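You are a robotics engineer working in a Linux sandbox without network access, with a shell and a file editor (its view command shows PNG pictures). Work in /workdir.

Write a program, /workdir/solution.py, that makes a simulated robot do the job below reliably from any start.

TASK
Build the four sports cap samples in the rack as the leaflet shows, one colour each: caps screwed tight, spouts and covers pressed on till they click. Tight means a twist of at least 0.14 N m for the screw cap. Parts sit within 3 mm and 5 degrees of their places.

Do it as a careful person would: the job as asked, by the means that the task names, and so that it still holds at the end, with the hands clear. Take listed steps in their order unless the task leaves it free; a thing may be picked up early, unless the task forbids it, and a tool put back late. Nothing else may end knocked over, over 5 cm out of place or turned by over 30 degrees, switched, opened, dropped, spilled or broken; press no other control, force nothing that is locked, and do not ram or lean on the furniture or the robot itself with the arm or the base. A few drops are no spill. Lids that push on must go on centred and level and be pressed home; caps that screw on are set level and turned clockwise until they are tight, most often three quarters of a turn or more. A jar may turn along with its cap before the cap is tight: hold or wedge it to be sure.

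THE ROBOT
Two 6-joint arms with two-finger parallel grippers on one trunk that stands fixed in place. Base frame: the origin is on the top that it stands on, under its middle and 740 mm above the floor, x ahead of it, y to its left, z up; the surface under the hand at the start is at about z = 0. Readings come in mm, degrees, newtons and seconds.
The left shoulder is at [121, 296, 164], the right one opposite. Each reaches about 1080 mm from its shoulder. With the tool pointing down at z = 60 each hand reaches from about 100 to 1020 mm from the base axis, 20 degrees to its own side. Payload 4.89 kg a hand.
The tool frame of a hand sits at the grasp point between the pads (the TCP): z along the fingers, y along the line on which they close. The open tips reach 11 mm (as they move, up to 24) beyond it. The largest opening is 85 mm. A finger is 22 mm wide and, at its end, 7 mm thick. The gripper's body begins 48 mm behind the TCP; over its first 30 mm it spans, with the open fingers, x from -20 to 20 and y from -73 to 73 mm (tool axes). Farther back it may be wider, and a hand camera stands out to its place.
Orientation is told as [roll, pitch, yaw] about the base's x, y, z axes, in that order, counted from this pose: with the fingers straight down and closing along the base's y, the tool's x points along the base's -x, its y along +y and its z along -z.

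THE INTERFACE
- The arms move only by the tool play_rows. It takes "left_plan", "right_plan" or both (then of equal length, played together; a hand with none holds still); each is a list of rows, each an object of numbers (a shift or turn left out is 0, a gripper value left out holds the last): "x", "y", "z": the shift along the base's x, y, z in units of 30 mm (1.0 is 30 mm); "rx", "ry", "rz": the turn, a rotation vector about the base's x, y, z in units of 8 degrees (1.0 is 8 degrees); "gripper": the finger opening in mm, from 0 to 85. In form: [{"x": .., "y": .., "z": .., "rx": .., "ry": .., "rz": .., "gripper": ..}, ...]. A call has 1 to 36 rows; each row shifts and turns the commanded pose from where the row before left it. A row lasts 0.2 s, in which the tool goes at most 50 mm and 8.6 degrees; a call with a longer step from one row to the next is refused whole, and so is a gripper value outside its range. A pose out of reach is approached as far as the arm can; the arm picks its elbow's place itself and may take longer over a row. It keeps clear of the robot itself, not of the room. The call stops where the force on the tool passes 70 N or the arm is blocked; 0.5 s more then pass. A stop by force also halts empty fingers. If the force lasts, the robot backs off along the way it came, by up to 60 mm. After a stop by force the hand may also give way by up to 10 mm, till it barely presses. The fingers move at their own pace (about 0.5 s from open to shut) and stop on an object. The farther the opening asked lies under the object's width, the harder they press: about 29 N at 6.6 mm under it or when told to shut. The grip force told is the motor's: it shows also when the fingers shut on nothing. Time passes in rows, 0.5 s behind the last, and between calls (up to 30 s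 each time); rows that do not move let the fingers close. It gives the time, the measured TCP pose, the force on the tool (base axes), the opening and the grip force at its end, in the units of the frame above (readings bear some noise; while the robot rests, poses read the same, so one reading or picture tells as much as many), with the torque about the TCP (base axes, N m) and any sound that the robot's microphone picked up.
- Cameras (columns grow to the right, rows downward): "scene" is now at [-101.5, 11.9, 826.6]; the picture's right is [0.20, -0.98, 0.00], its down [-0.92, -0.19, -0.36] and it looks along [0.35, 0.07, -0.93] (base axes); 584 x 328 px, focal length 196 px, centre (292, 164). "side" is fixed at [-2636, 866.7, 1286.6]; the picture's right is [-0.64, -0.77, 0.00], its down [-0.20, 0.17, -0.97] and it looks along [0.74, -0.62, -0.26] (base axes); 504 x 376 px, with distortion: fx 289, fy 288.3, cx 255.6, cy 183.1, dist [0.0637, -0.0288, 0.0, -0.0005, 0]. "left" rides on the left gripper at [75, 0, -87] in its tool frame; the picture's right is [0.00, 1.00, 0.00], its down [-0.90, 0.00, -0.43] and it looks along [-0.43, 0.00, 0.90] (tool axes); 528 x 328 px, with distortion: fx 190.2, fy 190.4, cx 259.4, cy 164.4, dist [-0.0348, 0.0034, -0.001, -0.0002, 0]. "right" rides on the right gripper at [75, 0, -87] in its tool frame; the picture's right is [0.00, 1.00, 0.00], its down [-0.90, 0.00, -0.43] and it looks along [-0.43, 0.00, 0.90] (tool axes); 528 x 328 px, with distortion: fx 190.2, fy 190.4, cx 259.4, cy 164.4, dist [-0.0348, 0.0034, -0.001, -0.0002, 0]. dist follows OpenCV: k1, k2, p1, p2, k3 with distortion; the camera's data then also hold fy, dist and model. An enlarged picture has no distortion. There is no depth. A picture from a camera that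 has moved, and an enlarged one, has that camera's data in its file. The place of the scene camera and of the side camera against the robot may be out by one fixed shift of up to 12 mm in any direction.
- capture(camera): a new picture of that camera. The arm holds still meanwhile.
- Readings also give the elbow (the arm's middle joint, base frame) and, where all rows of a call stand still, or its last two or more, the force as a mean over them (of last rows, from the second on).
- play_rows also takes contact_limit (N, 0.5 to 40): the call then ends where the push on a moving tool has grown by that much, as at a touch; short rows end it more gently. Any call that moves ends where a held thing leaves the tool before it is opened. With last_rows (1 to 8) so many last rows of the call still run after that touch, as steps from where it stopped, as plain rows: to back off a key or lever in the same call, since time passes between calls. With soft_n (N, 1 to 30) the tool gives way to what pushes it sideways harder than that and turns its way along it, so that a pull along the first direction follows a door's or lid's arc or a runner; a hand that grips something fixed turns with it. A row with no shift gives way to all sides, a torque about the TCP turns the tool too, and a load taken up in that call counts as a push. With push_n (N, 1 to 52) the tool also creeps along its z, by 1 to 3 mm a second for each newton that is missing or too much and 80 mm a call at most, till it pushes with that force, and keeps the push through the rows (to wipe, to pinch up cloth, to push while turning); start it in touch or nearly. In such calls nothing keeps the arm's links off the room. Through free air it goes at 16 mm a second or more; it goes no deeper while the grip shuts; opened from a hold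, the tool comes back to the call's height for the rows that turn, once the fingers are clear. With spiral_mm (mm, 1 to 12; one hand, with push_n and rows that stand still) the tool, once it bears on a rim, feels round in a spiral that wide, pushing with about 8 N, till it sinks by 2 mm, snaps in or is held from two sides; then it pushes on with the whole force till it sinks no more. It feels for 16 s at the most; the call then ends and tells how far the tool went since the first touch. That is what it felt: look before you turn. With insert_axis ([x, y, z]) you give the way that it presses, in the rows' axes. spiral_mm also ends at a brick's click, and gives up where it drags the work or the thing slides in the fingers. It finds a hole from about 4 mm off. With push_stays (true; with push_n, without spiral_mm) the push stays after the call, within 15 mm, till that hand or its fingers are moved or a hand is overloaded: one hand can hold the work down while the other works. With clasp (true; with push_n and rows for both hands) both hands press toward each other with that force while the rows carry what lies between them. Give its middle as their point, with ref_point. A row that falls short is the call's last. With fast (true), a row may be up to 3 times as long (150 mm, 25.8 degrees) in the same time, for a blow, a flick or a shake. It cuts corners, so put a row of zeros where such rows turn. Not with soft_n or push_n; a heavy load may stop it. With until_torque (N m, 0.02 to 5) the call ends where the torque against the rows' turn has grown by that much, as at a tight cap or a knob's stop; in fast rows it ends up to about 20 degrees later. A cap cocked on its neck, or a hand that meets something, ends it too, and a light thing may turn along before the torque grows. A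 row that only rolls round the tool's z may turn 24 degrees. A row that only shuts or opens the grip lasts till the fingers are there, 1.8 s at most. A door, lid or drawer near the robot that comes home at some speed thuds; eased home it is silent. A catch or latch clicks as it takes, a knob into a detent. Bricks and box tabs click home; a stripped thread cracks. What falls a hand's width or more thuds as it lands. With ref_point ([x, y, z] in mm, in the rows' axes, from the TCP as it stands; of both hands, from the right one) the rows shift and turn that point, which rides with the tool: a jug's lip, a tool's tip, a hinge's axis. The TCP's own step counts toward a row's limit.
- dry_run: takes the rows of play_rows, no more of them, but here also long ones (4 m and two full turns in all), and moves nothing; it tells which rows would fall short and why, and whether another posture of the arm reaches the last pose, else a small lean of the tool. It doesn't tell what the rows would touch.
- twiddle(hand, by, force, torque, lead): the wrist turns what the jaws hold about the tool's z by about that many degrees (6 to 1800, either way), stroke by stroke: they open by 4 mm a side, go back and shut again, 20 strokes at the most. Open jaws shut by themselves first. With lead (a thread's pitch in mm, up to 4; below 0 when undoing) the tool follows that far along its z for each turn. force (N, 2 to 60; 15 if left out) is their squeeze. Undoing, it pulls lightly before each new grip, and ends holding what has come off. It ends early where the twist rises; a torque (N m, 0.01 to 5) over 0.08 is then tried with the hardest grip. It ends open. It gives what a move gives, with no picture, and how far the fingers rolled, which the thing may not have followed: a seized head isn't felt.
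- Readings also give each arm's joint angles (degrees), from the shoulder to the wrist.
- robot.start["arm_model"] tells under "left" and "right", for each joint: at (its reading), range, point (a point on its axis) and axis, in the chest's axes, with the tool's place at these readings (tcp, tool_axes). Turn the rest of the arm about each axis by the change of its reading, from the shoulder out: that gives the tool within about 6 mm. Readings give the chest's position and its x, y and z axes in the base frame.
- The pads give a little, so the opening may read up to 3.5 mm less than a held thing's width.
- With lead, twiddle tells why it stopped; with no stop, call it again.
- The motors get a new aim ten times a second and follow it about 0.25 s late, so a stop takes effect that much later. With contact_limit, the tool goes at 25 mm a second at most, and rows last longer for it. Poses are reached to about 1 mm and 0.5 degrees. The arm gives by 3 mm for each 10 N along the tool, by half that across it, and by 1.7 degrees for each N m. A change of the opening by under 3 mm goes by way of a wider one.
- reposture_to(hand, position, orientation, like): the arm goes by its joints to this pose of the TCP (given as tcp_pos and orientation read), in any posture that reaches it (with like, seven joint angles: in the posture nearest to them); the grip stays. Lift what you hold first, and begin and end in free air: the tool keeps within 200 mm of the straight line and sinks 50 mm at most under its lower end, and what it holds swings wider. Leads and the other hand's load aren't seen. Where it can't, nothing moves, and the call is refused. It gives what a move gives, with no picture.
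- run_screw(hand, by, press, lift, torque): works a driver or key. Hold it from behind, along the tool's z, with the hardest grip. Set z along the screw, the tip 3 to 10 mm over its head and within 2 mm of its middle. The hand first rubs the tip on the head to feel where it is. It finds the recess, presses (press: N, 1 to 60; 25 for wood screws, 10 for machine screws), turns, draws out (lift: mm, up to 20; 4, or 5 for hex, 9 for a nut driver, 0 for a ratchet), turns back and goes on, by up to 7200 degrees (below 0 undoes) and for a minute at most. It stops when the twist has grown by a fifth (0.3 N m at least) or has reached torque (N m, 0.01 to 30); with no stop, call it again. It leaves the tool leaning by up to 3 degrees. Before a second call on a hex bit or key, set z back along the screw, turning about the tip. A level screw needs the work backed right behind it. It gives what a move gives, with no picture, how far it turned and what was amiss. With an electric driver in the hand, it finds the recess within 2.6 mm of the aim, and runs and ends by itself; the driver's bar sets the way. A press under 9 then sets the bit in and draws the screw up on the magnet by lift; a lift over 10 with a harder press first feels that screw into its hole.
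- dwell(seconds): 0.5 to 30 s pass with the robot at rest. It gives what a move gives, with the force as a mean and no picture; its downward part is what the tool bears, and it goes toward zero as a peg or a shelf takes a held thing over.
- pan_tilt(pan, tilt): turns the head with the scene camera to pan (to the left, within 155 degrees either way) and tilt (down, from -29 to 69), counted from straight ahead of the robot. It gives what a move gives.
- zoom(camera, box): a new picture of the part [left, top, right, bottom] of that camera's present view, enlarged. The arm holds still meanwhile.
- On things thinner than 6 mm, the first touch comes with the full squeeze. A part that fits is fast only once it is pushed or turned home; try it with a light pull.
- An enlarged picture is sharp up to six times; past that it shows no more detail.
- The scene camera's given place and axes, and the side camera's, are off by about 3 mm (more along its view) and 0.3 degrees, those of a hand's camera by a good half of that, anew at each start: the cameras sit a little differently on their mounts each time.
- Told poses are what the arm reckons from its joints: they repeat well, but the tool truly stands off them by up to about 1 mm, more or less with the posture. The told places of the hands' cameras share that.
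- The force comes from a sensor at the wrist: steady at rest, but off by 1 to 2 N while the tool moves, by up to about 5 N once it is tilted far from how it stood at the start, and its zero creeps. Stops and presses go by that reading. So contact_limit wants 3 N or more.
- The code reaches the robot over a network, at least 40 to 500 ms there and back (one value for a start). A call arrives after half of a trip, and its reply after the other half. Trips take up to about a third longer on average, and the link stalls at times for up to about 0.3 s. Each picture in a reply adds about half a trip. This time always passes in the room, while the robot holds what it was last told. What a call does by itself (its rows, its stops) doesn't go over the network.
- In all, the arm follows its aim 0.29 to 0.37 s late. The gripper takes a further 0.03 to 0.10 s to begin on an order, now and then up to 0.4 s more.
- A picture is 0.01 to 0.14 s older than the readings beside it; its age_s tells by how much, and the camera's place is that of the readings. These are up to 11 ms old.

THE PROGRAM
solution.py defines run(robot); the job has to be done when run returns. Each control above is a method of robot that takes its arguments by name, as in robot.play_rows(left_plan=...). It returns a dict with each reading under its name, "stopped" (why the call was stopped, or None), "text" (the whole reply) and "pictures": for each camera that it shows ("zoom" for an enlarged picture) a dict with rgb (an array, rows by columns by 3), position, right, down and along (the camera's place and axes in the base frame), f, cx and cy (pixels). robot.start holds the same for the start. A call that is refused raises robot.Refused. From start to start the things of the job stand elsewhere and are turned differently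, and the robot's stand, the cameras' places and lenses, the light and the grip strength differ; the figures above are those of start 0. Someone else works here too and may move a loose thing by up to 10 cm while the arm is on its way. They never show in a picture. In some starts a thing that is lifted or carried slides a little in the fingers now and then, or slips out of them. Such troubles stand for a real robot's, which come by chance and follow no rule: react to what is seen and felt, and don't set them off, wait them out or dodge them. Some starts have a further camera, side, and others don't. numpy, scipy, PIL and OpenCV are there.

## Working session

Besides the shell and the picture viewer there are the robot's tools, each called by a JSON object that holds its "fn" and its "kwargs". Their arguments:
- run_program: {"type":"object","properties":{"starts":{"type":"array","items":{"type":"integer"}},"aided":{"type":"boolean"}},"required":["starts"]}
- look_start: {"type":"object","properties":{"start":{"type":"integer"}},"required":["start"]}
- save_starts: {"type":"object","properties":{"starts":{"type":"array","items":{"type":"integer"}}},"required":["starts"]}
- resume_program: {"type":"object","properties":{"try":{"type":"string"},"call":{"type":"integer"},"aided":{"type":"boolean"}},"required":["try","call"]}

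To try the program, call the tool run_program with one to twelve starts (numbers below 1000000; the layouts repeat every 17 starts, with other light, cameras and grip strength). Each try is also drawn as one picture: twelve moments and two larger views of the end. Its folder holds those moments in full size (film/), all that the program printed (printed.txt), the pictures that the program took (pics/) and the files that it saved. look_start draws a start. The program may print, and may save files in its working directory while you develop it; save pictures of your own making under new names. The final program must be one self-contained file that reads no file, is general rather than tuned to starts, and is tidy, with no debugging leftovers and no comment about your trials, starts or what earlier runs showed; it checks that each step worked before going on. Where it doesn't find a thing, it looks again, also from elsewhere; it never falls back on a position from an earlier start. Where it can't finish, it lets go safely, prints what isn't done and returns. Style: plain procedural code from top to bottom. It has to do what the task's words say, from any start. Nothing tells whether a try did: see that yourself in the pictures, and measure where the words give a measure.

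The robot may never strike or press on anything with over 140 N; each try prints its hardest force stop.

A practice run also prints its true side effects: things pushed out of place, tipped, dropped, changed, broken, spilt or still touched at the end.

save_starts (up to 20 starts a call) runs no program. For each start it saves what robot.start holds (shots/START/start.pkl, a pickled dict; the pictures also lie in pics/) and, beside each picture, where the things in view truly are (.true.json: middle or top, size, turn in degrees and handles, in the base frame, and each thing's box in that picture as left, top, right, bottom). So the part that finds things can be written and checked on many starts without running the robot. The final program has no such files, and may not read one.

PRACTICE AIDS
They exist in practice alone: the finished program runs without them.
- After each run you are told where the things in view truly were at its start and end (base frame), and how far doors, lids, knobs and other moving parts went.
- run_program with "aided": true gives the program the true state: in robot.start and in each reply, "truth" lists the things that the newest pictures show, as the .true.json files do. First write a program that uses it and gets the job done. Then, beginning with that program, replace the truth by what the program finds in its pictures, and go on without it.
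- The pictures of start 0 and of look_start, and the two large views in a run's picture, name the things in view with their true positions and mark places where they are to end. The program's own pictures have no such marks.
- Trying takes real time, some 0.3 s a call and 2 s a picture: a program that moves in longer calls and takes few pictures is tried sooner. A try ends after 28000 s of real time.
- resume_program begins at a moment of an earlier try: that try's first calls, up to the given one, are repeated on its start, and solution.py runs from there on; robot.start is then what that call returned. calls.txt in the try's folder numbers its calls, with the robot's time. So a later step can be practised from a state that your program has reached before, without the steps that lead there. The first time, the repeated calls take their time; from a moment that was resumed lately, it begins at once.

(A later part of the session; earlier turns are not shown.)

```bash
cd /workdir && cat src/40_find.py src/45_look.py
```

```text
# ---------------------------------------------------------------- finding things

def open_labels(picture):
    """The picture's colour labels, with -1 where it shows the robot or a thing that is known already."""
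    width, height = picture["size"]
    coarse = np.stack(np.meshgrid(np.arange(1.5, width, 4), np.arange(1.5, height, 4)), -1)
    points = at_height(picture, coarse.reshape(-1, 2), 0.0)
    known = hidden(picture["eye"], points, picture["robot"])
    known |= ((points - picture["eye"]) @ picture["axes"][:, 2] < 0) | (box_gap(points, BENCH) > 0)
    if sample_capsules():
        known |= hidden(picture["eye"], points, beads(sample_capsules())[:2])
    for centre, axes, half in state["boxes"].values():
        start, rays = (picture["eye"] - centre) @ axes, (points - picture["eye"]) @ axes + 1e-9
        ends = (np.array([-half - 2, half + 2])[:, None] - start) / rays
        known |= np.maximum(ends.min(0).max(1), 0) < np.minimum(ends.max(0).min(1), 1)
    known = cv2.resize(known.reshape(coarse.shape[:2]).astype(np.uint8), (int(width), int(height)),
                       interpolation=cv2.INTER_NEAREST)
    return np.where(known, -1, picture["label"])


def label_at(picture, labels, points):
    pixels = project(picture, points)
    return np.where(in_frame(picture, pixels, 0), sample(labels, pixels), -1)


def match_patches(pictures, z, patches, count):
    """The places (x, y, yaw) at which a pattern best fits the bench, seen from above at height z.

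    Patches are (x, y, half length, half width, weight), with a weight above 0 for a thing, below 0 for bare bench.
    """
    low, high = BENCH[0] - BENCH[2], BENCH[0] + BENCH[2]
    xs, ys = np.arange(low[0], high[0], 4.0), np.arange(low[1], high[1], 4.0)
    cells = np.stack(np.meshgrid(xs, ys, [z], indexing="ij"), -1)[:, :, 0]
    labels = np.array([label_at(picture, open_labels(picture), cells) for picture in pictures])
    evidence = np.where((labels == 0).any(0), -1, (labels > 0).any(0)).astype(np.float32)
    reach = int(max(np.hypot(abs(p[0]) + p[2], abs(p[1]) + p[3]) for p in patches) / 4) + 1
    offsets = 4.0 * np.stack(np.meshgrid(*[np.arange(-reach, reach + 1)] * 2, indexing="ij"), -1)
    found = []
    for yaw in range(0, 360, 3):
        local = offsets @ rot(UP, yaw)[:2, :2]
        masks = [(np.abs(local - patch[:2]) <= patch[2:4]).all(2) for patch in patches]
        kernel = sum(patch[4] * mask / mask.sum() for patch, mask in zip(patches, masks))
        score = cv2.filter2D(evidence, -1, kernel.astype(np.float32), borderType=cv2.BORDER_CONSTANT)
        i, j = np.unravel_index(np.argmax(score), score.shape)
        found.append((float(score[i, j]), np.array([xs[i], ys[j], yaw])))
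    places = []
    for score, place in sorted(found, key=lambda entry: -entry[0]):
        if score > 0.55 * sum(abs(patch[4]) for patch in patches) and len(places) < count and all(
                np.hypot(*(place - old)[:2]) > 40 or abs((place[2] - old[2] + 180) % 360 - 180) > 30 for old in places):
            places.append(place)
    return places


def island(length, width):
    """The pattern of a block with bare bench around it."""
    x, y = length / 2, width / 2
    return [(0, 0, x, y, 1)] + [patch for side in (-1, 1) for patch in
                                ((0, side * (y + 8), x, 7, -0.3), (side * (x + 8), 0, 7, y, -0.2))]


def find_leaflet(pictures):
    """The leaflet is known by its lower edge, from which it leans back."""
    half = LEAFLET_SIZE[1] / 2
    pattern = [(30, 0, 30, half, 1), (-12, 0, 12, half, -0.5)] + [
        (10, side * (half + 16), 14, 14, -0.3) for side in (-1, 1)]
    for place in match_patches(pictures, 0.0, pattern, 1):
        axes = rot(UP, place[2]) @ rot([0, 1, 0], LEAFLET_LEAN)
        state["boxes"]["leaflet"] = np.r_[place[:2], 0] + axes @ (LEAFLET_SIZE * [0.45, 0, 0.5]), axes, LEAFLET_SIZE / 2


def fit_rack(pictures, guess, spread):
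    return fit_edges(lambda rack: [(picture, *rack_edges(rack)) for picture in pictures], guess, spread, 3)


def set_rack(rack):
    state["rack"] = rack
    state["boxes"]["rack"] = box_at(rack, RACK_SIZE)


def colour_at(pictures, points):
    """The label that most of these points have, or None."""
    labels = np.concatenate([label_at(picture, picture["label"], points)[
        ~hidden(picture["eye"], points, picture["robot"])] for picture in pictures])
    return tuple(SHADES)[np.bincount(labels[labels >= 0]).argmax()] if (labels >= 0).sum() > 3 else None


def find_rack(pictures):
    """Find the rack, and from its tags the hole of each colour."""
    state["boxes"].pop("rack", None)
    fits = [fit_rack(pictures, place, (14, 14, 4))
            for place in match_patches(pictures, RACK_SIZE[2], island(*RACK_SIZE[:2]), 6)]
    for rack, met in sorted(fits, key=lambda fit: -fit[1]):
        tags = [colour_at(pictures, stroke(on_rack(rack, x - 15, TAG_SIDE, RACK_SIZE[2]),
                                           on_rack(rack, x + 15, TAG_SIDE, RACK_SIZE[2]), 9)[0]) for x in HOLES]
        if met > 0.3 and set(tags) == set(COLOURS):
            state["holes"] = dict(zip(tags, HOLES))
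            set_rack(rack)
            return True
    return False


def slot_pose(cradle, x):
    """Foot and axis of a preform in the cradle."""
    return on_rack(cradle, x, -length_of("preform") / 2, CRADLE_HEIGHT), heading(cradle[2] + 90)


def fit_cradle(pictures, guess, slots, spread):
    def model(cradle):
        return [(picture, *edges) for picture in pictures for edges in
                [outline_edges(cradle, CRADLE_SIZE)] +
                [part_edges("preform", *slot_pose(cradle, x), picture["eye"]) for x in slots]]
    return fit_edges(model, guess, spread, 3)


def find_cradle(pictures):
    """Find the cradle and the colour of the preform in each of its slots."""
    fits = [fit_cradle(pictures, place, SLOTS, (12, 12, 5))
            for place in match_patches(pictures, 8.0, island(*CRADLE_SIZE[:2]), 4)]
    for cradle, met in sorted(fits, key=lambda fit: -fit[1]):
        colours = [colour_at(pictures, stroke(foot + 15 * axis, foot + 65 * axis, 9)[0])
                   for foot, axis in (slot_pose(cradle, x) for x in SLOTS)]
        if met > 0.2 and set(colours) == set(COLOURS):
            state["slots"] = dict(zip(colours, SLOTS))
            set_cradle(cradle)
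            return True
    return False


def set_cradle(cradle):
    state["cradle"] = cradle
    state["boxes"]["cradle"] = box_at(cradle, CRADLE_SIZE + [6, 8, 38])
    for colour, x in state["slots"].items():
        state["loose"][colour, "preform"] = slot_pose(cradle, x)


def outline_score(picture, labels, colour, kind, feet, axis):
    """For each foot: how well the part's outline has its colour inside and the bench outside, from 0 to 1."""
    heights, radii = np.array(PROFILE[kind], float).T
    angles = np.linspace(0, 2 * np.pi, 24, endpoint=False)[:, None]
    sight = unit(feet + axis * heights[-1] / 2 - picture["eye"])[:, None]
    across = unit(np.cross(sight, [0.6, 0.8, 0.0]))
    outward = np.cos(angles) * across + np.sin(angles) * np.cross(sight, across)
    lift = (outward @ axis)[..., None]
    corner = np.argmax(heights * lift + radii * np.sqrt(1.0001 - lift ** 2), 2)[..., None]
    rim = feet[:, None] + heights[corner] * axis + radii[corner] * unit(outward - lift * axis)
    score = np.zeros(len(feet))
    for margin in (0.5 + 0.5 * picture["eye"][2] / picture["f"]) * np.array([1, 2, 3.5]):
        inner, outer = (label_at(picture, labels, rim + side * margin * outward) for side in (-1, 1))
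        wrong, right = (inner == 0) | (outer == colour), (inner == colour) & (outer == 0)
        score += np.where(wrong, 0, np.where(right, 1, 0.45)).mean(1) / 3
    return score


def resting_poses(kind):
    """The ways in which a part can rest on the bench: the height of its middle and the axes it may have."""
    if kind == "preform":
        return [(14.3, [unit(heading(yaw) + 0.08 * UP) for yaw in range(0, 360, 4)])]
    return [(length_of(kind) / 2, [UP]), (length_of(kind) / 2, [-UP]),
            (radius_of(kind), [heading(yaw) for yaw in range(0, 360, 15)])]


def fit_part(picture, kind, foot, axis, spread=(3, 3, 6)):
    """Shift and turn a resting part onto its edges. Gives its foot and axis, and the share of edges met."""
    def pose(values):
        turned = rot(UP, values[2]) @ axis
        return foot + np.r_[values[:2], 0] + (axis - turned) * length_of(kind) / 2, turned

    values, met = fit_edges(lambda v: [(picture, *part_edges(kind, *pose(v), picture["eye"]))], np.zeros(3), spread, 2)
    return *pose(values), met


def top_fits(picture, kind, foot, axis):
    """+1 if a standing part's top looks right (a dark bore in caps and spouts, none in covers), -1 if not."""
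    top = foot + length_of(kind) * axis
    middle, ring = (project(picture, circle(top, heading(0), heading(90), r, 16)[0]) for r in (1.2, 7.5))
    if axis[2] < 0.9 or not in_frame(picture, ring).all():
        return 0
    middle, ring = sample(picture["light"], middle), sample(picture["light"], ring)
    if kind == "cover":
        return 1 if min(middle.min(), ring.min()) > 0.7 * np.median(ring) else -1
    return 1 if np.median(middle) < 0.7 * np.median(ring) else -1


def find_parts(pictures, colour):
    """The parts of one colour that the pictures show on the bench, as {kind: (foot, axis)}."""
    index, guesses = tuple(SHADES).index(colour), []
    for picture in pictures:
        labels = open_labels(picture)
        scale = picture["f"] / picture["eye"][2]
        depth = ndimage.distance_transform_edt(ndimage.binary_fill_holes(labels == index)) / scale
        cores, count = ndimage.label((depth > 5) & (depth > ndimage.maximum_filter(depth, int(8 * scale) + 1) - 3))
        for pixels in (np.argwhere(cores == i + 1)[:, ::-1] for i in range(count)):
            span = np.linalg.norm(np.ptp(pixels, axis=0)) / scale
            pixels = pixels[::1 + len(pixels) // 150]
            for kind in KINDS[:1] if 40 < span < 120 else KINDS[1:] if span <= 40 else ():
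                for z, axes in resting_poses(kind):
                    feet = [at_height(picture, pixels, z) - axis * length_of(kind) / 2 for axis in axes]
                    scores = np.array([outline_score(picture, labels, index, kind, *pose) for pose in zip(feet, axes)])
                    i, j = np.unravel_index(np.argmax(scores), scores.shape)
                    if scores[i, j] > 0.55:
                        foot, axis, met = fit_part(picture, kind, feet[i][j], axes[i])
                        guesses.append((scores[i, j] + met + 0.3 * top_fits(picture, kind, foot, axis), kind, foot, axis))
    found, taken = {}, []
    for score, kind, foot, axis in sorted(guesses, key=lambda guess: -guess[0]):
        middle = foot + axis * length_of(kind) / 2
        if score > 1.15 and kind not in found and all(np.hypot(*(middle - place)[:2]) > 20 for place in taken):
            found[kind] = foot, axis
            taken.append(middle)
    return found
# ---------------------------------------------------------------- looking

def zoom(hand, box):
    must(slide(hand, aim_of(hand)[0]))
    return prepare(hand, order("zoom", camera=hand, box=[float(edge) for edge in box])["pictures"]["zoom"])


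def look(hand, points, margin):
    """An enlarged picture of these points, with a margin in mm around them."""
    lens = state["robot"].start["pictures"][hand]
    size = np.array(np.shape(lens["rgb"])[1::-1], float)
    eye, axes = camera_at(*pose_of(hand), state["mount"][hand])
    seen = (np.atleast_2d(points) - eye) @ axes
    depth = np.maximum(seen[:, 2:], 30)
    low, high = ((lens["cx"], lens["cy"]) + lens["f"] * (seen[:, :2] + side * margin) / depth for side in (-1, 1))
    low, high = np.clip(low.min(0), 0, size), np.clip(high.max(0), 0, size)
    half = size / 2 * np.clip(((high - low) / size).max(), 0.2, 0.9)
    middle = np.clip((low + high) / 2, half + 1, size - half - 1)
    return zoom(hand, np.r_[middle - half, middle + half])


def behind(picture, capsules):
    """The picture with these capsules added to what hides things in it."""
    if not capsules:
        return picture
    return {**picture, "robot": tuple(np.concatenate(pair) for pair in zip(picture["robot"], beads(capsules)))}


def view_from(hand, point, height, yaws):
    """Bring a hand over a point, fingers down, at one of these yaws or as near to it as there is room."""
    ways = [(tool_axes(yaw), np.r_[point[:2], height] + shift, 3 * np.linalg.norm(shift)) for yaw in yaws
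            for shift in [0 * UP] + [60 * heading(angle) for angle in range(0, 360, 60)]]
    axes, stops, costs = (np.array(column) for column in zip(*ways))
    best = choose(hand, axes, stops[:, None], 85, load=load_of(hand), costs=costs)
    if best:
        go_to(hand, best[2], None if load_of(hand) else 85)
    return best is not None


def note_parts(pictures):
    for colour in COLOURS:
        for kind, pose in find_parts(pictures, colour).items():
            if (colour, kind) not in state["built"]:
                state["loose"][colour, kind] = pose
                state["slots"].pop(colour if kind == "preform" else None, None)


def missing_parts():
    held = state["held"] and (state["held"]["colour"], state["held"]["kind"])
    return [(colour, kind) for kind in KINDS for colour in COLOURS
            if (colour, kind) not in [*state["loose"], *state["built"], held]]


def survey():
    """Look over the whole bench, and once more from other places if something is still missing."""
    pictures = []
    for places in SURVEYS:
        for hand, x, y, yaw in places:
            go_to(hand, inverse(hand, [x, y, SURVEY_HEIGHT], tool_axes(yaw), 1)[0], 85)
            pictures.append(zoom(hand, SURVEY_BOX))
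        if "leaflet" not in state["boxes"]:
            find_leaflet(pictures)
        rack_seen = find_rack(pictures)
        if "cradle" not in state["boxes"]:
            find_cradle(pictures)
        note_parts(pictures)
        if rack_seen and "leaflet" in state["boxes"] and not missing_parts():
            return
    if not rack_seen:
        raise Trouble("the rack is not to be seen")


def calibrate(hand):
    """Fit the camera's seat on the hand together with the rack's place, from views at different turns."""
    pictures = []
    for turn in (90, 180, 270, 0):
        centre = on_rack(state["rack"], 0, 0, RACK_SIZE[2])
        if len(pictures) < 3 and view_from(hand, centre, 220, state["rack"][2] + turn + np.array([-15, 0, 15])):
            pictures.append(behind(look(hand, centre, 100), sample_capsules()))

    def model(values):
        seats = [dict(zip(("eye", "axes"), camera_at(*picture["tool"], values[3:]))) for picture in pictures]
        return [({**picture, **seat}, *rack_edges(values[:3])) for picture, seat in zip(pictures, seats)]

    values = np.r_[state["rack"], state["mount"][hand]]
    for search in (3, 0, 0):
        values, met = fit_edges(model, values, (7, 7, 2, 2, 2, 3, 0.3, 0.3, 0.3), search)
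    print('calibrate', hand, len(pictures), round(met, 2), (values[3:] - state["mount"][hand]).round(2))  #DEV
    if met < 0.6 or len(pictures) < 2:
        raise RackMoved
    set_rack(values[:3])
    state["mount"][hand] = values[3:]
    state["calibrated"].add(hand)


def check_rack(picture):
    """Follow the rack's small shifts."""
    rack, met = fit_rack([picture], state["rack"], (6, 6, 2))
    print('  rack', (rack - state["rack"]).round(1), round(met, 2))  #DEV
    if met < 0.4:
        raise RackMoved
    set_rack(rack)


def fit_sample(picture, colour, kind):
    """The leaning axis of a sample whose uppermost part is of this kind, and the share of its edges met."""
    pivot = hole_of(colour, PIVOT)

    def model(lean):
        axis = unit(np.r_[lean, 70.0])
        points, directions, visible = part_edges(kind, pivot + (SEAT[kind] - PIVOT) * axis, axis, picture["eye"])
        return [(picture, points, directions, visible & (points[:, 2] > 70))]

    lean, met = fit_edges(model, np.zeros(2), (5.5, 5.5), 2)
    return unit(np.r_[lean, 70.0]), met


def check_held(picture):
    """Measure how the part sits in the fingers."""
    held, (tcp, axes) = state["held"], picture["tool"]
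    height = GRIP_HEIGHT[held["kind"]]

    def pose(values):
        axis = rot([0, 1, 0], values[2]) @ held["axis"]
        return held["foot"] + [values[0], values[3], values[1]] + height * (held["axis"] - axis), axis

    def model(values):
        foot, axis = pose(values)
        return [(picture, *part_edges(held["kind"], tcp + axes @ foot, axes @ axis, picture["eye"]))]

    values, met = fit_edges(model, np.zeros(4), (2, 2, 3, 0.5), 3)
    print('  held', values.round(2), round(met, 2))  #DEV
    held["foot"], held["axis"] = pose(values)
    return met
```

```bash
cd /workdir && cat src/50_carry.py src/60_build.py
```

```text
# ---------------------------------------------------------------- picking up and setting down

def opening_for(kind):
    return GRIP_WIDTH[kind] + 19


def lean_of(axis_in_hand):
    """The tilt of the hand at which a part held along this axis stands upright."""
    return -np.degrees(np.arctan2(axis_in_hand[..., 0], -axis_in_hand[..., 2]))


def resting_tilt(kind, axis_in_hand):
    """The tilt at which a held part is put down: upright if the hand can do that, else lying."""
    lean = lean_of(axis_in_hand)
    return lean if abs(lean) < (72 if kind == "preform" else 50) else lean - 90 * np.sign(lean)


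def grasp_point(kind, foot, axis, axes):
    """Where the TCP goes so that the pads take the part deeply and miss the bench, now and when it is put down."""
    grip = foot + GRIP_HEIGHT[kind] * axis
    tilt = resting_tilt(kind, axis @ axes)
    height = GRIP_HEIGHT[kind] if tilt == lean_of(axis @ axes) else GRIP_WIDTH[kind] / 2
    depths = [(z - 3 - 9 * np.sqrt(1.0001 - cosine ** 2)) / cosine
              for z, cosine in ((grip[2], -axes[2, 2]), (height, np.cos(np.radians(tilt))))]
    return grip - (finger_reach(GRIP_WIDTH[kind]) - min(*depths, 12)) * axes[:, 2]


def plan_pick(hand, colour, kind, pose, most):
    """The best grasp with at most this angle to the part's axis, as (effort, tool axes, hover posture), or None."""
    foot, axis = pose
    yaws = np.arange(0, 360, 10) if abs(axis[2]) > 0.7 else azimuth(axis) + np.array([0, 180])
    tilts = (0, 20, 30, 40, 45) if kind == "preform" else (0, 15, 30, 45)
    axes = np.array([tool_axes(yaw, tilt) for yaw in yaws for tilt in sorted({*tilts, *np.negative(tilts)})])
    lean = np.abs(lean_of(axis @ axes))
    axes, costs = axes[lean < most], 5 * np.abs(lean[lean < most] - 48 * (kind == "preform"))
    if not len(axes):
        return None
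    grasps = np.array([grasp_point(kind, foot, axis, option) for option in axes])
    back = axes[:, :, 2] * ((hover_height(axes) - grasps[:, 2]) / axes[:, 2, 2])[:, None]
    stops = np.stack([grasps + share * back for share in (1, 0.7, 0.45, 0.2, 0)], 1)
    skip = [(colour, kind)]
    if kind == "preform" and colour in state["slots"]:
        skip += ["cradle"] + [(name, kind) for name in state["slots"]]
    best = choose(hand, axes, stops, opening_for(kind), skip, costs=costs)
    return best and (best[0], axes[best[1]], best[2])


def plan_place(hand, kind, hold, foot, tilt, yaws, skip=(), turning=False):
    """The best hover posture over the place where a held part's foot is to be, as (effort, posture), or None."""
    load = part_capsules(kind, *hold)
    axes = np.array([tool_axes(yaw, tilt) for yaw in yaws])
    goal = foot - axes @ hold[0]
    lift = UP * (hover_height(axes, load) - goal[:, 2])[:, None]
    away = -45 * axes[:, :, 2]
    stops = np.stack([goal + lift - 20 * axes[:, :, 0] * (abs(tilt) < 20), goal + lift, goal + lift / 2, goal,
                      goal + away, goal + away + lift / 2, goal + away * [1, 1, 0] + lift], 1)
    costs = 0.5 * CLOCKWISE[hand] * np.nan_to_num(inverse(hand, goal, axes, 1)[:, 5]) + 90 if turning else 0.0
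    best = choose(hand, axes, stops, GRIP_WIDTH[kind] + 12, skip, costs=costs)
    return best and (best[0], best[2])


def locate(hand, colour, kind):
    """Look closely at where a part is thought to be. Gives its pose, or None if it is not there any more."""
    foot, axis = state["loose"].pop((colour, kind))
    middle = foot + axis * length_of(kind) / 2
    if kind == "preform" and colour in state["slots"]:
        picture = look(hand, middle, 85)
        cradle, met = fit_cradle([picture], state["cradle"], state["slots"].values(), (6, 6, 2))
        *pose, part_met = fit_part(picture, kind, *slot_pose(cradle, state["slots"][colour]), (2, 2, 1))
        print('  cradle', (cradle - state["cradle"]).round(1), round(met, 2), round(part_met, 2), (pose[0] - slot_pose(cradle, state["slots"][colour])[0]).round(1))  #DEV
        if part_met > 0.25 and colour_at([picture], stroke(middle - 30 * axis, middle + 20 * axis, 15)[0]) == colour:
            set_cradle(cradle)
            state["loose"][colour, kind] = tuple(pose)
        else:
            del state["slots"][colour]
    else:
        pose = find_parts([look(hand, middle, 15 + length_of(kind) * 0.7)], colour).get(kind)
        if pose:
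            print('  part', (pose[0] - foot).round(1), pose[1].round(2))  #DEV
            state["loose"][colour, kind] = pose
    return state["loose"].get((colour, kind))


def is_holding(hand, kind):
    return -4.5 < opening_of(hand) - GRIP_WIDTH[kind] < 2.5


def pick(hand, colour, kind, axes, posture):
    """Look at a part from above, take it and lift it."""
    before = state["loose"][colour, kind]
    go_to(hand, posture, opening_for(kind))
    pose = locate(hand, colour, kind)
    if not pose or np.linalg.norm(pose[0] - before[0]) > 8 or pose[1] @ before[1] < 0.98:
        raise Trouble("it is not where it was")
    if abs(pose[1][2]) < 0.7:
        axes = rot(UP, azimuth(pose[1]) - azimuth(before[1])) @ axes
    hover, grasp = aim_of(hand)[0], grasp_point(kind, *pose, axes)
    near = grasp + axes[:, 2] * 38 / axes[2, 2]
    must(slide(hand, near, axes))
    stop = slide(hand, grasp, step=5, rest=1, contact_limit=7)
    if not stop:
        tcp, axes = pose_of(hand)
        print('  grasp err', ((tcp - grasp) @ axes).round(1), end=' ')  #DEV
        set_grip(hand, 0)
        print('width', opening_of(hand))  #DEV
    if stop or not is_holding(hand, kind):
        set_grip(hand, opening_for(kind))
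        must(slide(hand, hover))
        raise Trouble("the fingers did not get it")
    foot, axis = state["loose"].pop((colour, kind))
    state["slots"].pop(colour if kind == "preform" else None, None)
    state["held"] = {"hand": hand, "colour": colour, "kind": kind,
                     "foot": (foot - tcp) @ axes * [1, 0, 1], "axis": unit(axis @ axes * [1, 0, 1])}
    must(follow(hand, [(grasp + 4 * UP, aim_of(hand)[1])] + line((grasp + 4 * UP, aim_of(hand)[1]), hover, aim_of(hand)[1])))
    raise_hand(hand)


def held_pose(hand):
    """Foot and axis of the held part in the base frame."""
    tcp, axes = pose_of(hand)
    return tcp + axes @ state["held"]["foot"], axes @ state["held"]["axis"]


def tool_for(foot, axis, axes):
    """The tool pose, turned the least from these axes, that brings the held part to this foot and axis."""
    axes = Rotation.align_vectors(axis, axes @ state["held"]["axis"])[0].as_matrix() @ axes
    return foot - axes @ state["held"]["foot"], axes


def let_go(hand, kind):
    """Open the fingers, draw them back and rise."""
    state["held"] = None
    set_grip(hand, GRIP_WIDTH[kind] + 12)
    tcp, axes = aim_of(hand)
    must(slide(hand, tcp - 45 * axes[:, 2], step=15))
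    raise_hand(hand)


def free_spots():
    """Places on the bench with room around them, the roomiest and most central first."""
    spots = np.array([(x, y, 15.0) for x in range(180, 560, 30) for y in range(-330, 331, 30)])
    scene = scene_for(HANDS[0], 0, parked=True)
    room = np.min([capsule_gaps(spots, scene["capsules"]).min(1)] + [box_gap(spots, box) for box in scene["boxes"]], 0)
    rank = 4 * np.minimum(room, 90) - np.linalg.norm(spots - on_rack(state["rack"], 0), axis=1) / 4
    return [spots[i] * [1, 1, 0] for i in np.argsort(-rank) if room[i] > 45]


def plan_set_down(hand):
    """A free spot from which the held part can be taken further, as (hover posture, foot, axis)."""
    held = state["held"]
    colour, kind, lean = held["colour"], held["kind"], lean_of(held["axis"])
    upright = kind != "preform" and abs(lean) < 50
    tilt = lean if upright else lean - 90 * np.sign(lean)
    for spot in free_spots()[:40]:
        for yaws in [range(0, 360, 10)] if upright else [[yaw] for yaw in range(0, 360, 45)]:
            axis = UP if upright else tool_axes(yaws[0], tilt) @ held["axis"]
            foot = spot if upright else spot + radius_of(kind) * UP - GRIP_HEIGHT[kind] * axis
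            plan = plan_place(hand, kind, (held["foot"], held["axis"]), foot, tilt, yaws)
            if plan and (plan_step(colour, kind, (foot, axis)) if upright or kind == "preform"
                         else plan_pick(hand, colour, kind, (foot, axis), 50)):
                return plan[1], foot, axis
    raise Trouble("there is no free spot to put it down")


def set_down(hand):
    """Put the held part on the bench, upright if the grasp allows."""
    held = state["held"]
    posture, foot, axis = plan_set_down(hand)
    go_to(hand, posture)
    goal = foot - aim_of(hand)[1] @ held["foot"]
    must(slide(hand, [goal[0], goal[1], aim_of(hand)[0][2]]))
    must(slide(hand, goal + 15 * UP))
    slide(hand, goal - 4 * UP, step=1.5, contact_limit=4)
    state["loose"][held["colour"], held["kind"]] = foot, axis
    state["aim"][hand] = None
    let_go(hand, held["kind"])
# ---------------------------------------------------------------- building the samples

def mounting_foot(colour, kind):
    """Where the fingers bring a part's foot. They leave a preform a little high, to miss the rack."""
    return hole_of(colour, SEAT[kind] + 12 * (kind == "preform"))


def plan_mount(hand, colour, kind, hold):
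    return plan_place(hand, kind, hold, mounting_foot(colour, kind), lean_of(hold[1]),
                      state["rack"][2] + np.arange(0, 360, 10), [colour, "rack"] if kind == "preform" else [colour], kind == "cap")


def plan_step(colour, kind, pose):
    """The best way to take a part and mount it with the same hand, as (effort, hand, axes, posture), or None."""
    ways = []
    for hand in HANDS:
        grasp = plan_pick(hand, colour, kind, pose, 72 if kind == "preform" else 2)
        if grasp:
            hold = (pose[0] - grasp_point(kind, *pose, grasp[1])) @ grasp[1], pose[1] @ grasp[1]
            mount = plan_mount(hand, colour, kind, hold)
            if mount:
                ways.append((grasp[0] + mount[0], hand, *grasp[1:]))
    return min(ways, key=lambda way: way[0], default=None)


def line_up(hand, colour, kind):
    """Hover over a sample and measure the held part, the rack and the sample. Gives the sample's axis."""
    held = state["held"]
    plan = plan_mount(hand, colour, kind, (held["foot"], held["axis"]))
    if not plan:
        raise Trouble("there is no room to mount it")
    go_to(hand, plan[1])
    foot, axis = held_pose(hand)
    picture = look(hand, [foot, foot + length_of(kind) * axis, hole_of(colour, RACK_SIZE[2])], 24)
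    if not is_holding(hand, kind) or check_held(picture) < 0.3:
        raise Trouble("it does not sit well in the fingers")
    picture = behind(picture, part_capsules(kind, *held_pose(hand)))
    check_rack(behind(picture, sample_capsules()))
    if kind == "preform":
        return UP
    axis, met = fit_sample(picture, colour, KINDS[KINDS.index(kind) - 1])
    print('  sample', (70 * axis[:2]).round(1), round(met, 2))  #DEV
    if met < 0.3:
        raise Trouble("the sample is not to be seen")
    return axis


def lower(hand, colour, axis, start, end, force):
    """Bring the held part's foot down the sample's axis between two heights, or till it meets this force."""
    pivot = hole_of(colour, PIVOT)
    tcp, axes = tool_for(pivot + (start - PIVOT) * axis, axis, aim_of(hand)[1])
    must(slide(hand, [tcp[0], tcp[1], aim_of(hand)[0][2]], axes))
    must(slide(hand, tcp + 8 * axis))
    settle_at(hand, tcp, axes)
    print('  settle', ((pose_of(hand)[0] - tcp) @ axes).round(2), end=' ')  #DEV
    stop = slide(hand, aim_of(hand)[0] + (end - start) * axis, step=1.2, rest=1, contact_limit=force)
    print('foot', held_pose(hand)[0][2].round(1), stop, reading(hand, 'ft_force'), state["sounds"])  #DEV
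    return held_pose(hand)[0][2]


def stand_upright(hand, colour, height):
    """Bring the sample, held by its uppermost part, to the middle of its hole, with no load on it."""
    must(slide(hand, *tool_for(hole_of(colour, height), UP, aim_of(hand)[1]), step=3, rest=1))


def insert_preform(hand, colour):
    line_up(hand, colour, "preform")
    if lower(hand, colour, UP, RACK_SIZE[2] + 5, mounting_foot(colour, "preform")[2], 6) > RACK_SIZE[2] - 13:
        raise Trouble("it did not enter the hole")


def press_on(hand, colour, kind):
    """Press a spout or a cover on till it clicks."""
    axis = line_up(hand, colour, kind)
    state["sounds"] = ""
    below = KINDS[KINDS.index(kind) - 1]
    height = lower(hand, colour, axis, SEAT[below] + length_of(below) + 3, SEAT[kind] - 5, 16)
    if not state["sounds"] and height < SEAT[kind] + 4:
        slide(hand, pose_of(hand)[0] - 12 * axis, step=1, contact_limit=25)
        height = held_pose(hand)[0][2]
    if not state["sounds"]:
        raise Trouble("it did not click")
    stand_upright(hand, colour, height + 0.5)


def plan_stroke(hand, colour, lean, fresh):
    """The axis to which the sample is tipped, and the angles from and to which the hand can turn the cap there."""
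    pivot, now, turns, ways = hole_of(colour, PIVOT), joints_of(hand), np.arange(-345, 346, 5), []

    def room_at(axis, opening):
        joints = inverse(hand, *tool_for(pivot + (SEAT["cap"] - PIVOT) * axis, axis, aim_of(hand)[1]), np.sign(now[4]))
        joints = now + (joints - now + 180) % 360 - 180 + np.outer(turns, [0, 0, 0, 0, 0, CLOCKWISE[hand]])
        return clearance(hand, joints, opening, scene_for(hand, 0, [colour]))

    runs = ndimage.label((room_at(UP, GRIP_WIDTH["cap"] + 9) > 1) | (turns == 0))[0]
    for side in (-1, 1):
        axis = rot(side * heading(state["rack"][2] + 90), lean) @ UP
        room = room_at(axis, GRIP_WIDTH["cap"])
        for span in ndimage.find_objects(ndimage.label((runs == runs[turns == 0]) & (room > 1))[0]):
            first, last = turns[span][[0, -1]]
            first = 0 if fresh and first <= 0 <= last - 120 else first
            worth = last - first + 6 * min(room[span].min(), 10) + 12 * (side != state["side"]) + 150 * (fresh and not first)
            ways.append((worth, side, axis, first, last))
    if not ways:
        raise Trouble("there is no room to turn it")
    _, state["side"], axis, first, last = max(ways, key=lambda way: way[0])
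    return axis, first, last


def regrip(hand, colour, height, angle):
    """Let go of the cap, roll the wrist clockwise by this angle and take the cap again."""
    set_grip(hand, GRIP_WIDTH["cap"] + 9)
    state["held"].update(foot=np.array([0, 0, finger_reach(GRIP_WIDTH["cap"]) + 3]), axis=-UP)
    tcp, axes = tool_for(hole_of(colour, height), UP, aim_of(hand)[1])
    poses = [(tcp, rot(UP, -turn) @ axes) for turn in np.linspace(0, angle, int(abs(angle) / 20) + 2)]
    must(follow(hand, line(aim_of(hand), tcp, axes) + poses + poses[-1:]))
    set_grip(hand, 0)
    if not is_holding(hand, "cap"):
        raise Trouble("the fingers did not get the cap again")


def turn_cap(hand, colour, height, axis, angle):
    """Turn the cap with the sample tipped hard against its hole, so that the preform cannot spin along.

    Gives whether the twist rose to the limit, and the height of the cap's foot.
    """
    pivot = hole_of(colour, PIVOT)
    axes = tool_for(pivot, axis, aim_of(hand)[1])[1]

    def pose(turn):
        pressed = max(height - PITCH * turn / 360, SEAT["cap"] - 0.5) - 2.2
        return tool_for(pivot + (pressed - PIVOT) * axis, axis, rot(axis, -turn) @ axes)

    must(slide(hand, *pose(0), step=2.5, rest=1))
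    print('  wedge', reading(hand, 'ft_force'), reading(hand, 'ft_torque'), angle, 'j6', joints_of(hand)[5], end=' ')  #DEV
    stop = follow(hand, [pose(turn) for turn in np.arange(0, angle + 1, 6)], until_torque=TIGHT)
    height = PIVOT + np.linalg.norm(held_pose(hand)[0] - pivot)
    print('->', reading(hand, 'ft_force'), reading(hand, 'ft_torque'), 'j6', joints_of(hand)[5], 'h', round(height, 1), stop)  #DEV
    stand_upright(hand, colour, height)
    return bool(stop) and "torque" in stop, height


def screw_on(hand, colour):
    axis = line_up(hand, colour, "cap")
    height = lower(hand, colour, axis, SEAT["preform"] + length_of("preform") + 3, SEAT["cap"], 5)
    if height > SEAT["cap"] + 8:
        raise Trouble("it did not go over the neck")
    turned = 0
    while turned < 1900:
        axis, first, last = plan_stroke(hand, colour, 6 + max(turned - 700, 0) / 500, turned == 0)
        if first:
            regrip(hand, colour, height, first)
        risen, height = turn_cap(hand, colour, height, axis, last - first)
        if risen and height < SEAT["cap"] + 2:
            return
        turned += max(last - first, 100)
    raise Trouble("it did not get tight")


def mount(hand, colour, kind):
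    if kind == "preform":
        insert_preform(hand, colour)
    elif kind == "cap":
        screw_on(hand, colour)
    else:
        press_on(hand, colour, kind)
    let_go(hand, kind)
    state["built"].append((colour, kind))
    picture = look(hand, [hole_of(colour, RACK_SIZE[2]), hole_of(colour, SEAT[kind] + length_of(kind))], 35)
    check_rack(behind(picture, sample_capsules()))
    axis, met = fit_sample(picture, colour, kind)
    print('  after', (70 * axis[:2]).round(1), round(met, 2))  #DEV


def fetch(colour, kind):
    """Take a part so that it can be mounted, or else move it to where that will be possible."""
    pose = state["loose"][colour, kind]
    way = plan_step(colour, kind, pose)
    if way:
        if way[1] not in state["calibrated"]:
            calibrate(way[1])
        pick(way[1], colour, kind, *way[2:])
        return
    ways = [(plan[0], hand, *plan[1:]) for hand in HANDS for plan in [plan_pick(hand, colour, kind, pose, 140)] if plan]
    if not ways:
        raise Trouble("no hand can reach it")
    _, hand, axes, posture = min(ways, key=lambda way: way[0])
    pick(hand, colour, kind, axes, posture)
    set_down(hand)


def search(colour, kind, near):
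    """Look for a part around the place where it was last."""
    hand = next((hand for hand in HANDS if not is_parked(hand)), HANDS[0])
    if view_from(hand, near, 300, range(0, 360, 30)):
        note_parts([look(hand, near * [1, 1, 0], 140)])
    if (colour, kind) not in state["loose"]:
        survey()


def build(colour, kind):
    near = None
    for attempt in range(6):
        try:
            if not state["held"]:
                if (colour, kind) not in state["loose"]:
                    search(colour, kind, near)
                near = state["loose"][colour, kind][0]
                fetch(colour, kind)
            if state["held"]:
                mount(state["held"]["hand"], colour, kind)
                return True
        except Trouble as trouble:
            print(f"{colour} {kind}: {trouble!r}")
            for hand in HANDS:
                state["aim"][hand] = None
                raise_hand(hand)
            if state["held"] and not is_holding(state["held"]["hand"], kind):
                near = pose_of(state["held"]["hand"])[0]
                state["held"] = None
    return False


def lateness(colour, kind):
    """Within a step the easy parts go first, but the inner preforms before the outer ones, which would be in
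    their way, and a sample that would hem in a shoulder goes last."""
    way = (colour, kind) in state["loose"] and plan_step(colour, kind, state["loose"][colour, kind])
    outer = kind == "preform" and abs(state["holes"][colour]) == max(HOLES)
    hemming = any(np.hypot(*(hole_of(colour, 0) - ARM_BASE * MIRROR[hand])[:2]) < 225 for hand in HANDS)
    return (way[0] if way else 1000) + 2000 * outer + 2000 * hemming


def run(robot):
    state.update(robot=robot, readings=robot.start, aim={}, sounds="", floor=280, mount={}, calibrated=set(),
                 boxes={}, loose={}, slots={}, built=[], held=None, side=1)
    for hand in HANDS:
        (tcp, axes), lens = pose_of(hand), robot.start["pictures"][hand]
        turn = Rotation.from_matrix(axes.T @ np.array([lens["right"], lens["down"], lens["along"]]).T)
        state["mount"][hand] = np.r_[(lens["position"] - tcp) @ axes, turn.as_rotvec(degrees=True)]
        must(slide(hand, [tcp[0], tcp[1], 380], step=45))
    survey()
    state["floor"] = TRAVEL_FLOOR
    print('missing', missing_parts())  #DEV
    for kind in KINDS:
        todo = list(COLOURS)
        while todo:
            colour = min(todo, key=lambda name: lateness(name, kind))
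            todo.remove(colour)
            print('==', colour, kind, state["readings"]["clock"])  #DEV
            state["note"] = colour, kind  #DEV
            if not build(colour, kind):
                print("not done:", colour, kind)
                return
```

```bash
cd /workdir && ls runs | tail -8; cat runs/027_start16/printed.txt | cut -c1-220 | head -80; echo; cat runs/027_start5/printed.txt | cut -c1-220 | head -90
```

```text
026_start2
026_start3
026_start5
026_start6
026_start7
027_start1
027_start16
027_start5
missing []
== blue preform 64.8
calibrate left 3 0.94 [ 1.46 -2.05  0.39 -0.29 -0.19  0.04]
  cradle [2.3 0.2 0.4] 0.54 0.59 [-0.   0.1  0. ]
  grasp err [1.  0.6 0. ] width 22.7
  held [-0.97  1.39 -1.26 -0.26] 0.55
  rack [ 0.2  0.1 -0.1] 0.85
  settle [-0.22 -0.36  0.54] foot 30.5 stopped in row 17 (left hand): the force on the tool changed by as much as was asked;  [-2.1  1.1 -2.4] 
blue preform: Trouble('it did not enter the hole')
  held [-0.06  0.04 -0.04 -0.02] 0.53
  rack [ 0.1  0.1 -0. ] 0.85
  settle [-0.15  0.21 -0.06] foot 19.5 None [-2.2  0.5 -1.9] 
  rack [-0.1 -0.2 -0.4] 0.63
  after [-0.4  0.3] 0.55
== red preform 149.6
  cradle [-2.  -0.1 -0.2] 0.55 0.56 [ 0.  -0.2  0. ]
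  grasp err [-0.3  0.7 -0.1] width 22.7
  held [-0.76  1.71  2.5  -0.05] 0.68
  rack [ 0.3 -0.7  0.6] 0.99
  settle [0.46 0.49 0.25] foot 30.3 stopped in row 16 (left hand): the force on the tool changed by as much as was asked;  [ 1.6  0.7 -0.3] 
red preform: Trouble('it did not enter the hole')
  held [-1.06  2.99  2.6   0.08] 0.69
  rack [0.1 0.3 0. ] 1.0
  settle [ 0.32 -0.27 -0.19] foot 31.8 stopped in row 15 (left hand): the force on the tool changed by as much as was asked;  [0.8 3.3 0.6] 
red preform: Trouble('it did not enter the hole')
  held [-0.35  0.44  0.87 -0.05] 0.7
  rack [-0.3 -0.1 -0. ] 0.99
  settle [-0.71 -0.41 -0.39] foot 33.4 stopped in row 15 (left hand): the force on the tool changed by as much as was asked;  [ 1.3  1.2 -0.2] 
red preform: Trouble('it did not enter the hole')
  held [-0.11  0.06 -0.07  0.13] 0.72
  rack [ 0.2  0.1 -0.1] 0.98
  settle [-0.39 -0.04 -0.58] foot 35.3 stopped in row 14 (left hand): the force on the tool changed by as much as was asked;  [1.5 3.3 1. ] 
red preform: Trouble('it did not enter the hole')
  held [ 0.01  0.05  0.31 -0.09] 0.69
  rack [-0.2 -0.1  0. ] 0.99
  settle [-0.47  0.05 -0.01] foot 34.2 stopped in row 13 (left hand): the force on the tool changed by as much as was asked;  [2.3 1.5 1.2] 
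red preform: Trouble('it did not enter the hole')
  held [-0.09  0.04  0.53 -0.05] 0.67
  rack [0.2 0.  0. ] 0.98
  settle [ 0.29 -0.2   0.48] foot 31.9 stopped in row 15 (left hand): the force on the tool changed by as much as was asked;  [ 1.9  1.8 -0.4] 
red preform: Trouble('it did not enter the hole')
not done: red preform
end clock 244.2 calls 129 cpu 30

missing []
== blue preform 65.2
calibrate left 3 0.94 [ 2.04  0.24 -0.51  0.2  -0.21 -0.08]
  cradle [ 3.6 -1.3 -0.1] 0.53 0.58 [-0.1 -0.2  0. ]
  grasp err [-0.2 -0.3 -0.6] width 22.6
  held [1.36 2.43 3.19 0.57] 0.45
  rack [-0.3  0.2  0.3] 0.95
  settle [ 0.24 -0.26 -0.02] foot 36.4 stopped in row 12 (left hand): the force on the tool changed by as much as was asked;  [-0.6 -0.4 -0.5] 
blue preform: Trouble('it did not enter the hole')
  held [-1.93  1.95  0.19  0.02] 0.4
  rack [-0.1  0.4  0. ] 0.8
  settle [-0.15  0.06  0.27] foot 35.6 stopped in row 12 (left hand): the force on the tool changed by as much as was asked;  [-0.2 -0.9 -0.3] 
blue preform: Trouble('it did not enter the hole')
  held [ 0.66 -2.11 -1.82 -0.04] 0.48
  rack [-0.  -0.3 -0. ] 0.75
  settle [-0.12  0.08 -0.11] foot 30.5 stopped in row 16 (left hand): the force on the tool changed by as much as was asked;  [ 0.4 -0.2  0.1] 
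blue preform: Trouble('it did not enter the hole')
  held [-0.22 -0.08 -0.29  0.02] 0.46
  rack [-0.2  0.3  0. ] 0.88
  settle [ 0.06  0.27 -0.29] foot 30.7 stopped in row 16 (left hand): the force on the tool changed by as much as was asked;  [ 0.1 -1.3  0.4] 
blue preform: Trouble('it did not enter the hole')
  held [-0.72 -0.06 -0.94  0.03] 0.5
  rack [ 0.2 -0.5  0.1] 0.86
  settle [ 0.15 -0.04  0.  ] foot 19.5 None [-2.6 -1.   0.3] 
  rack [ 0.4  0.2 -0.3] 0.61
  after [-0.6 -0.9] 0.54
== red preform 195.5
  cradle [-1.6 -0.6  0.1] 0.51 0.45 [-0.2  1.   0. ]
  grasp err [-0.5  1.   0.3] width 22.6
  held [-1.29  2.03  1.28  0.71] 0.63
  rack [ 0.3 -0.  -0.2] 0.94
  settle [ 0.49  0.06 -0.32] foot 30.7 stopped in row 16 (left hand): the force on the tool changed by as much as was asked;  [ 1.  -1.5  0.6] 
red preform: Trouble('it did not enter the hole')
  held [-1.24  3.32  2.34 -0.32] 0.61
  rack [-0.2 -0.1 -0.2] 0.93
  settle [-0.2  -0.39  0.24] foot 33.9 stopped in row 15 (left hand): the force on the tool changed by as much as was asked;  [-0.6 -2.9  0.4] 
red preform: Trouble('it did not enter the hole')
  held [-0.28  0.31  0.64  0.03] 0.57
  rack [ 0.3  0.1 -0. ] 0.94
  settle [-0.16  0.64 -0.19] foot 34.6 stopped in row 14 (left hand): the force on the tool changed by as much as was asked;  [-1.2 -1.2  1.4] 
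red preform: Trouble('it did not enter the hole')
  held [-0.06  0.01  0.98 -0.07] 0.6
  rack [ 0.2  0.5 -0.2] 0.95
  settle [ 0.45 -0.29  0.14] foot 34.1 stopped in row 14 (left hand): the force on the tool changed by as much as was asked;  [ 0.   0.2 -1.1] 
red preform: Trouble('it did not enter the hole')
  held [ 0.26 -0.41 -0.52  0.06] 0.58
  rack [-0.1 -0.5  0.1] 0.93
  settle [ 0.23  0.08 -0.21] foot 33.9 stopped in row 14 (left hand): the force on the tool changed by as much as was asked;  [-0.9 -1.1 -1. ] 
red preform: Trouble('it did not enter the hole')
  held [-0.14  0.19  0.26  0.03] 0.6
  rack [ 0.2  0.4 -0. ] 0.92
  settle [ 0.45 -0.06  0.04] foot 34.4 stopped in row 13 (left hand): the force on the tool changed by as much as was asked;  [-0.1 -0.1 -0.1] 
red preform: Trouble('it did not enter the hole')
not done: red preform
end clock 300.6 calls 169 cpu 27
```

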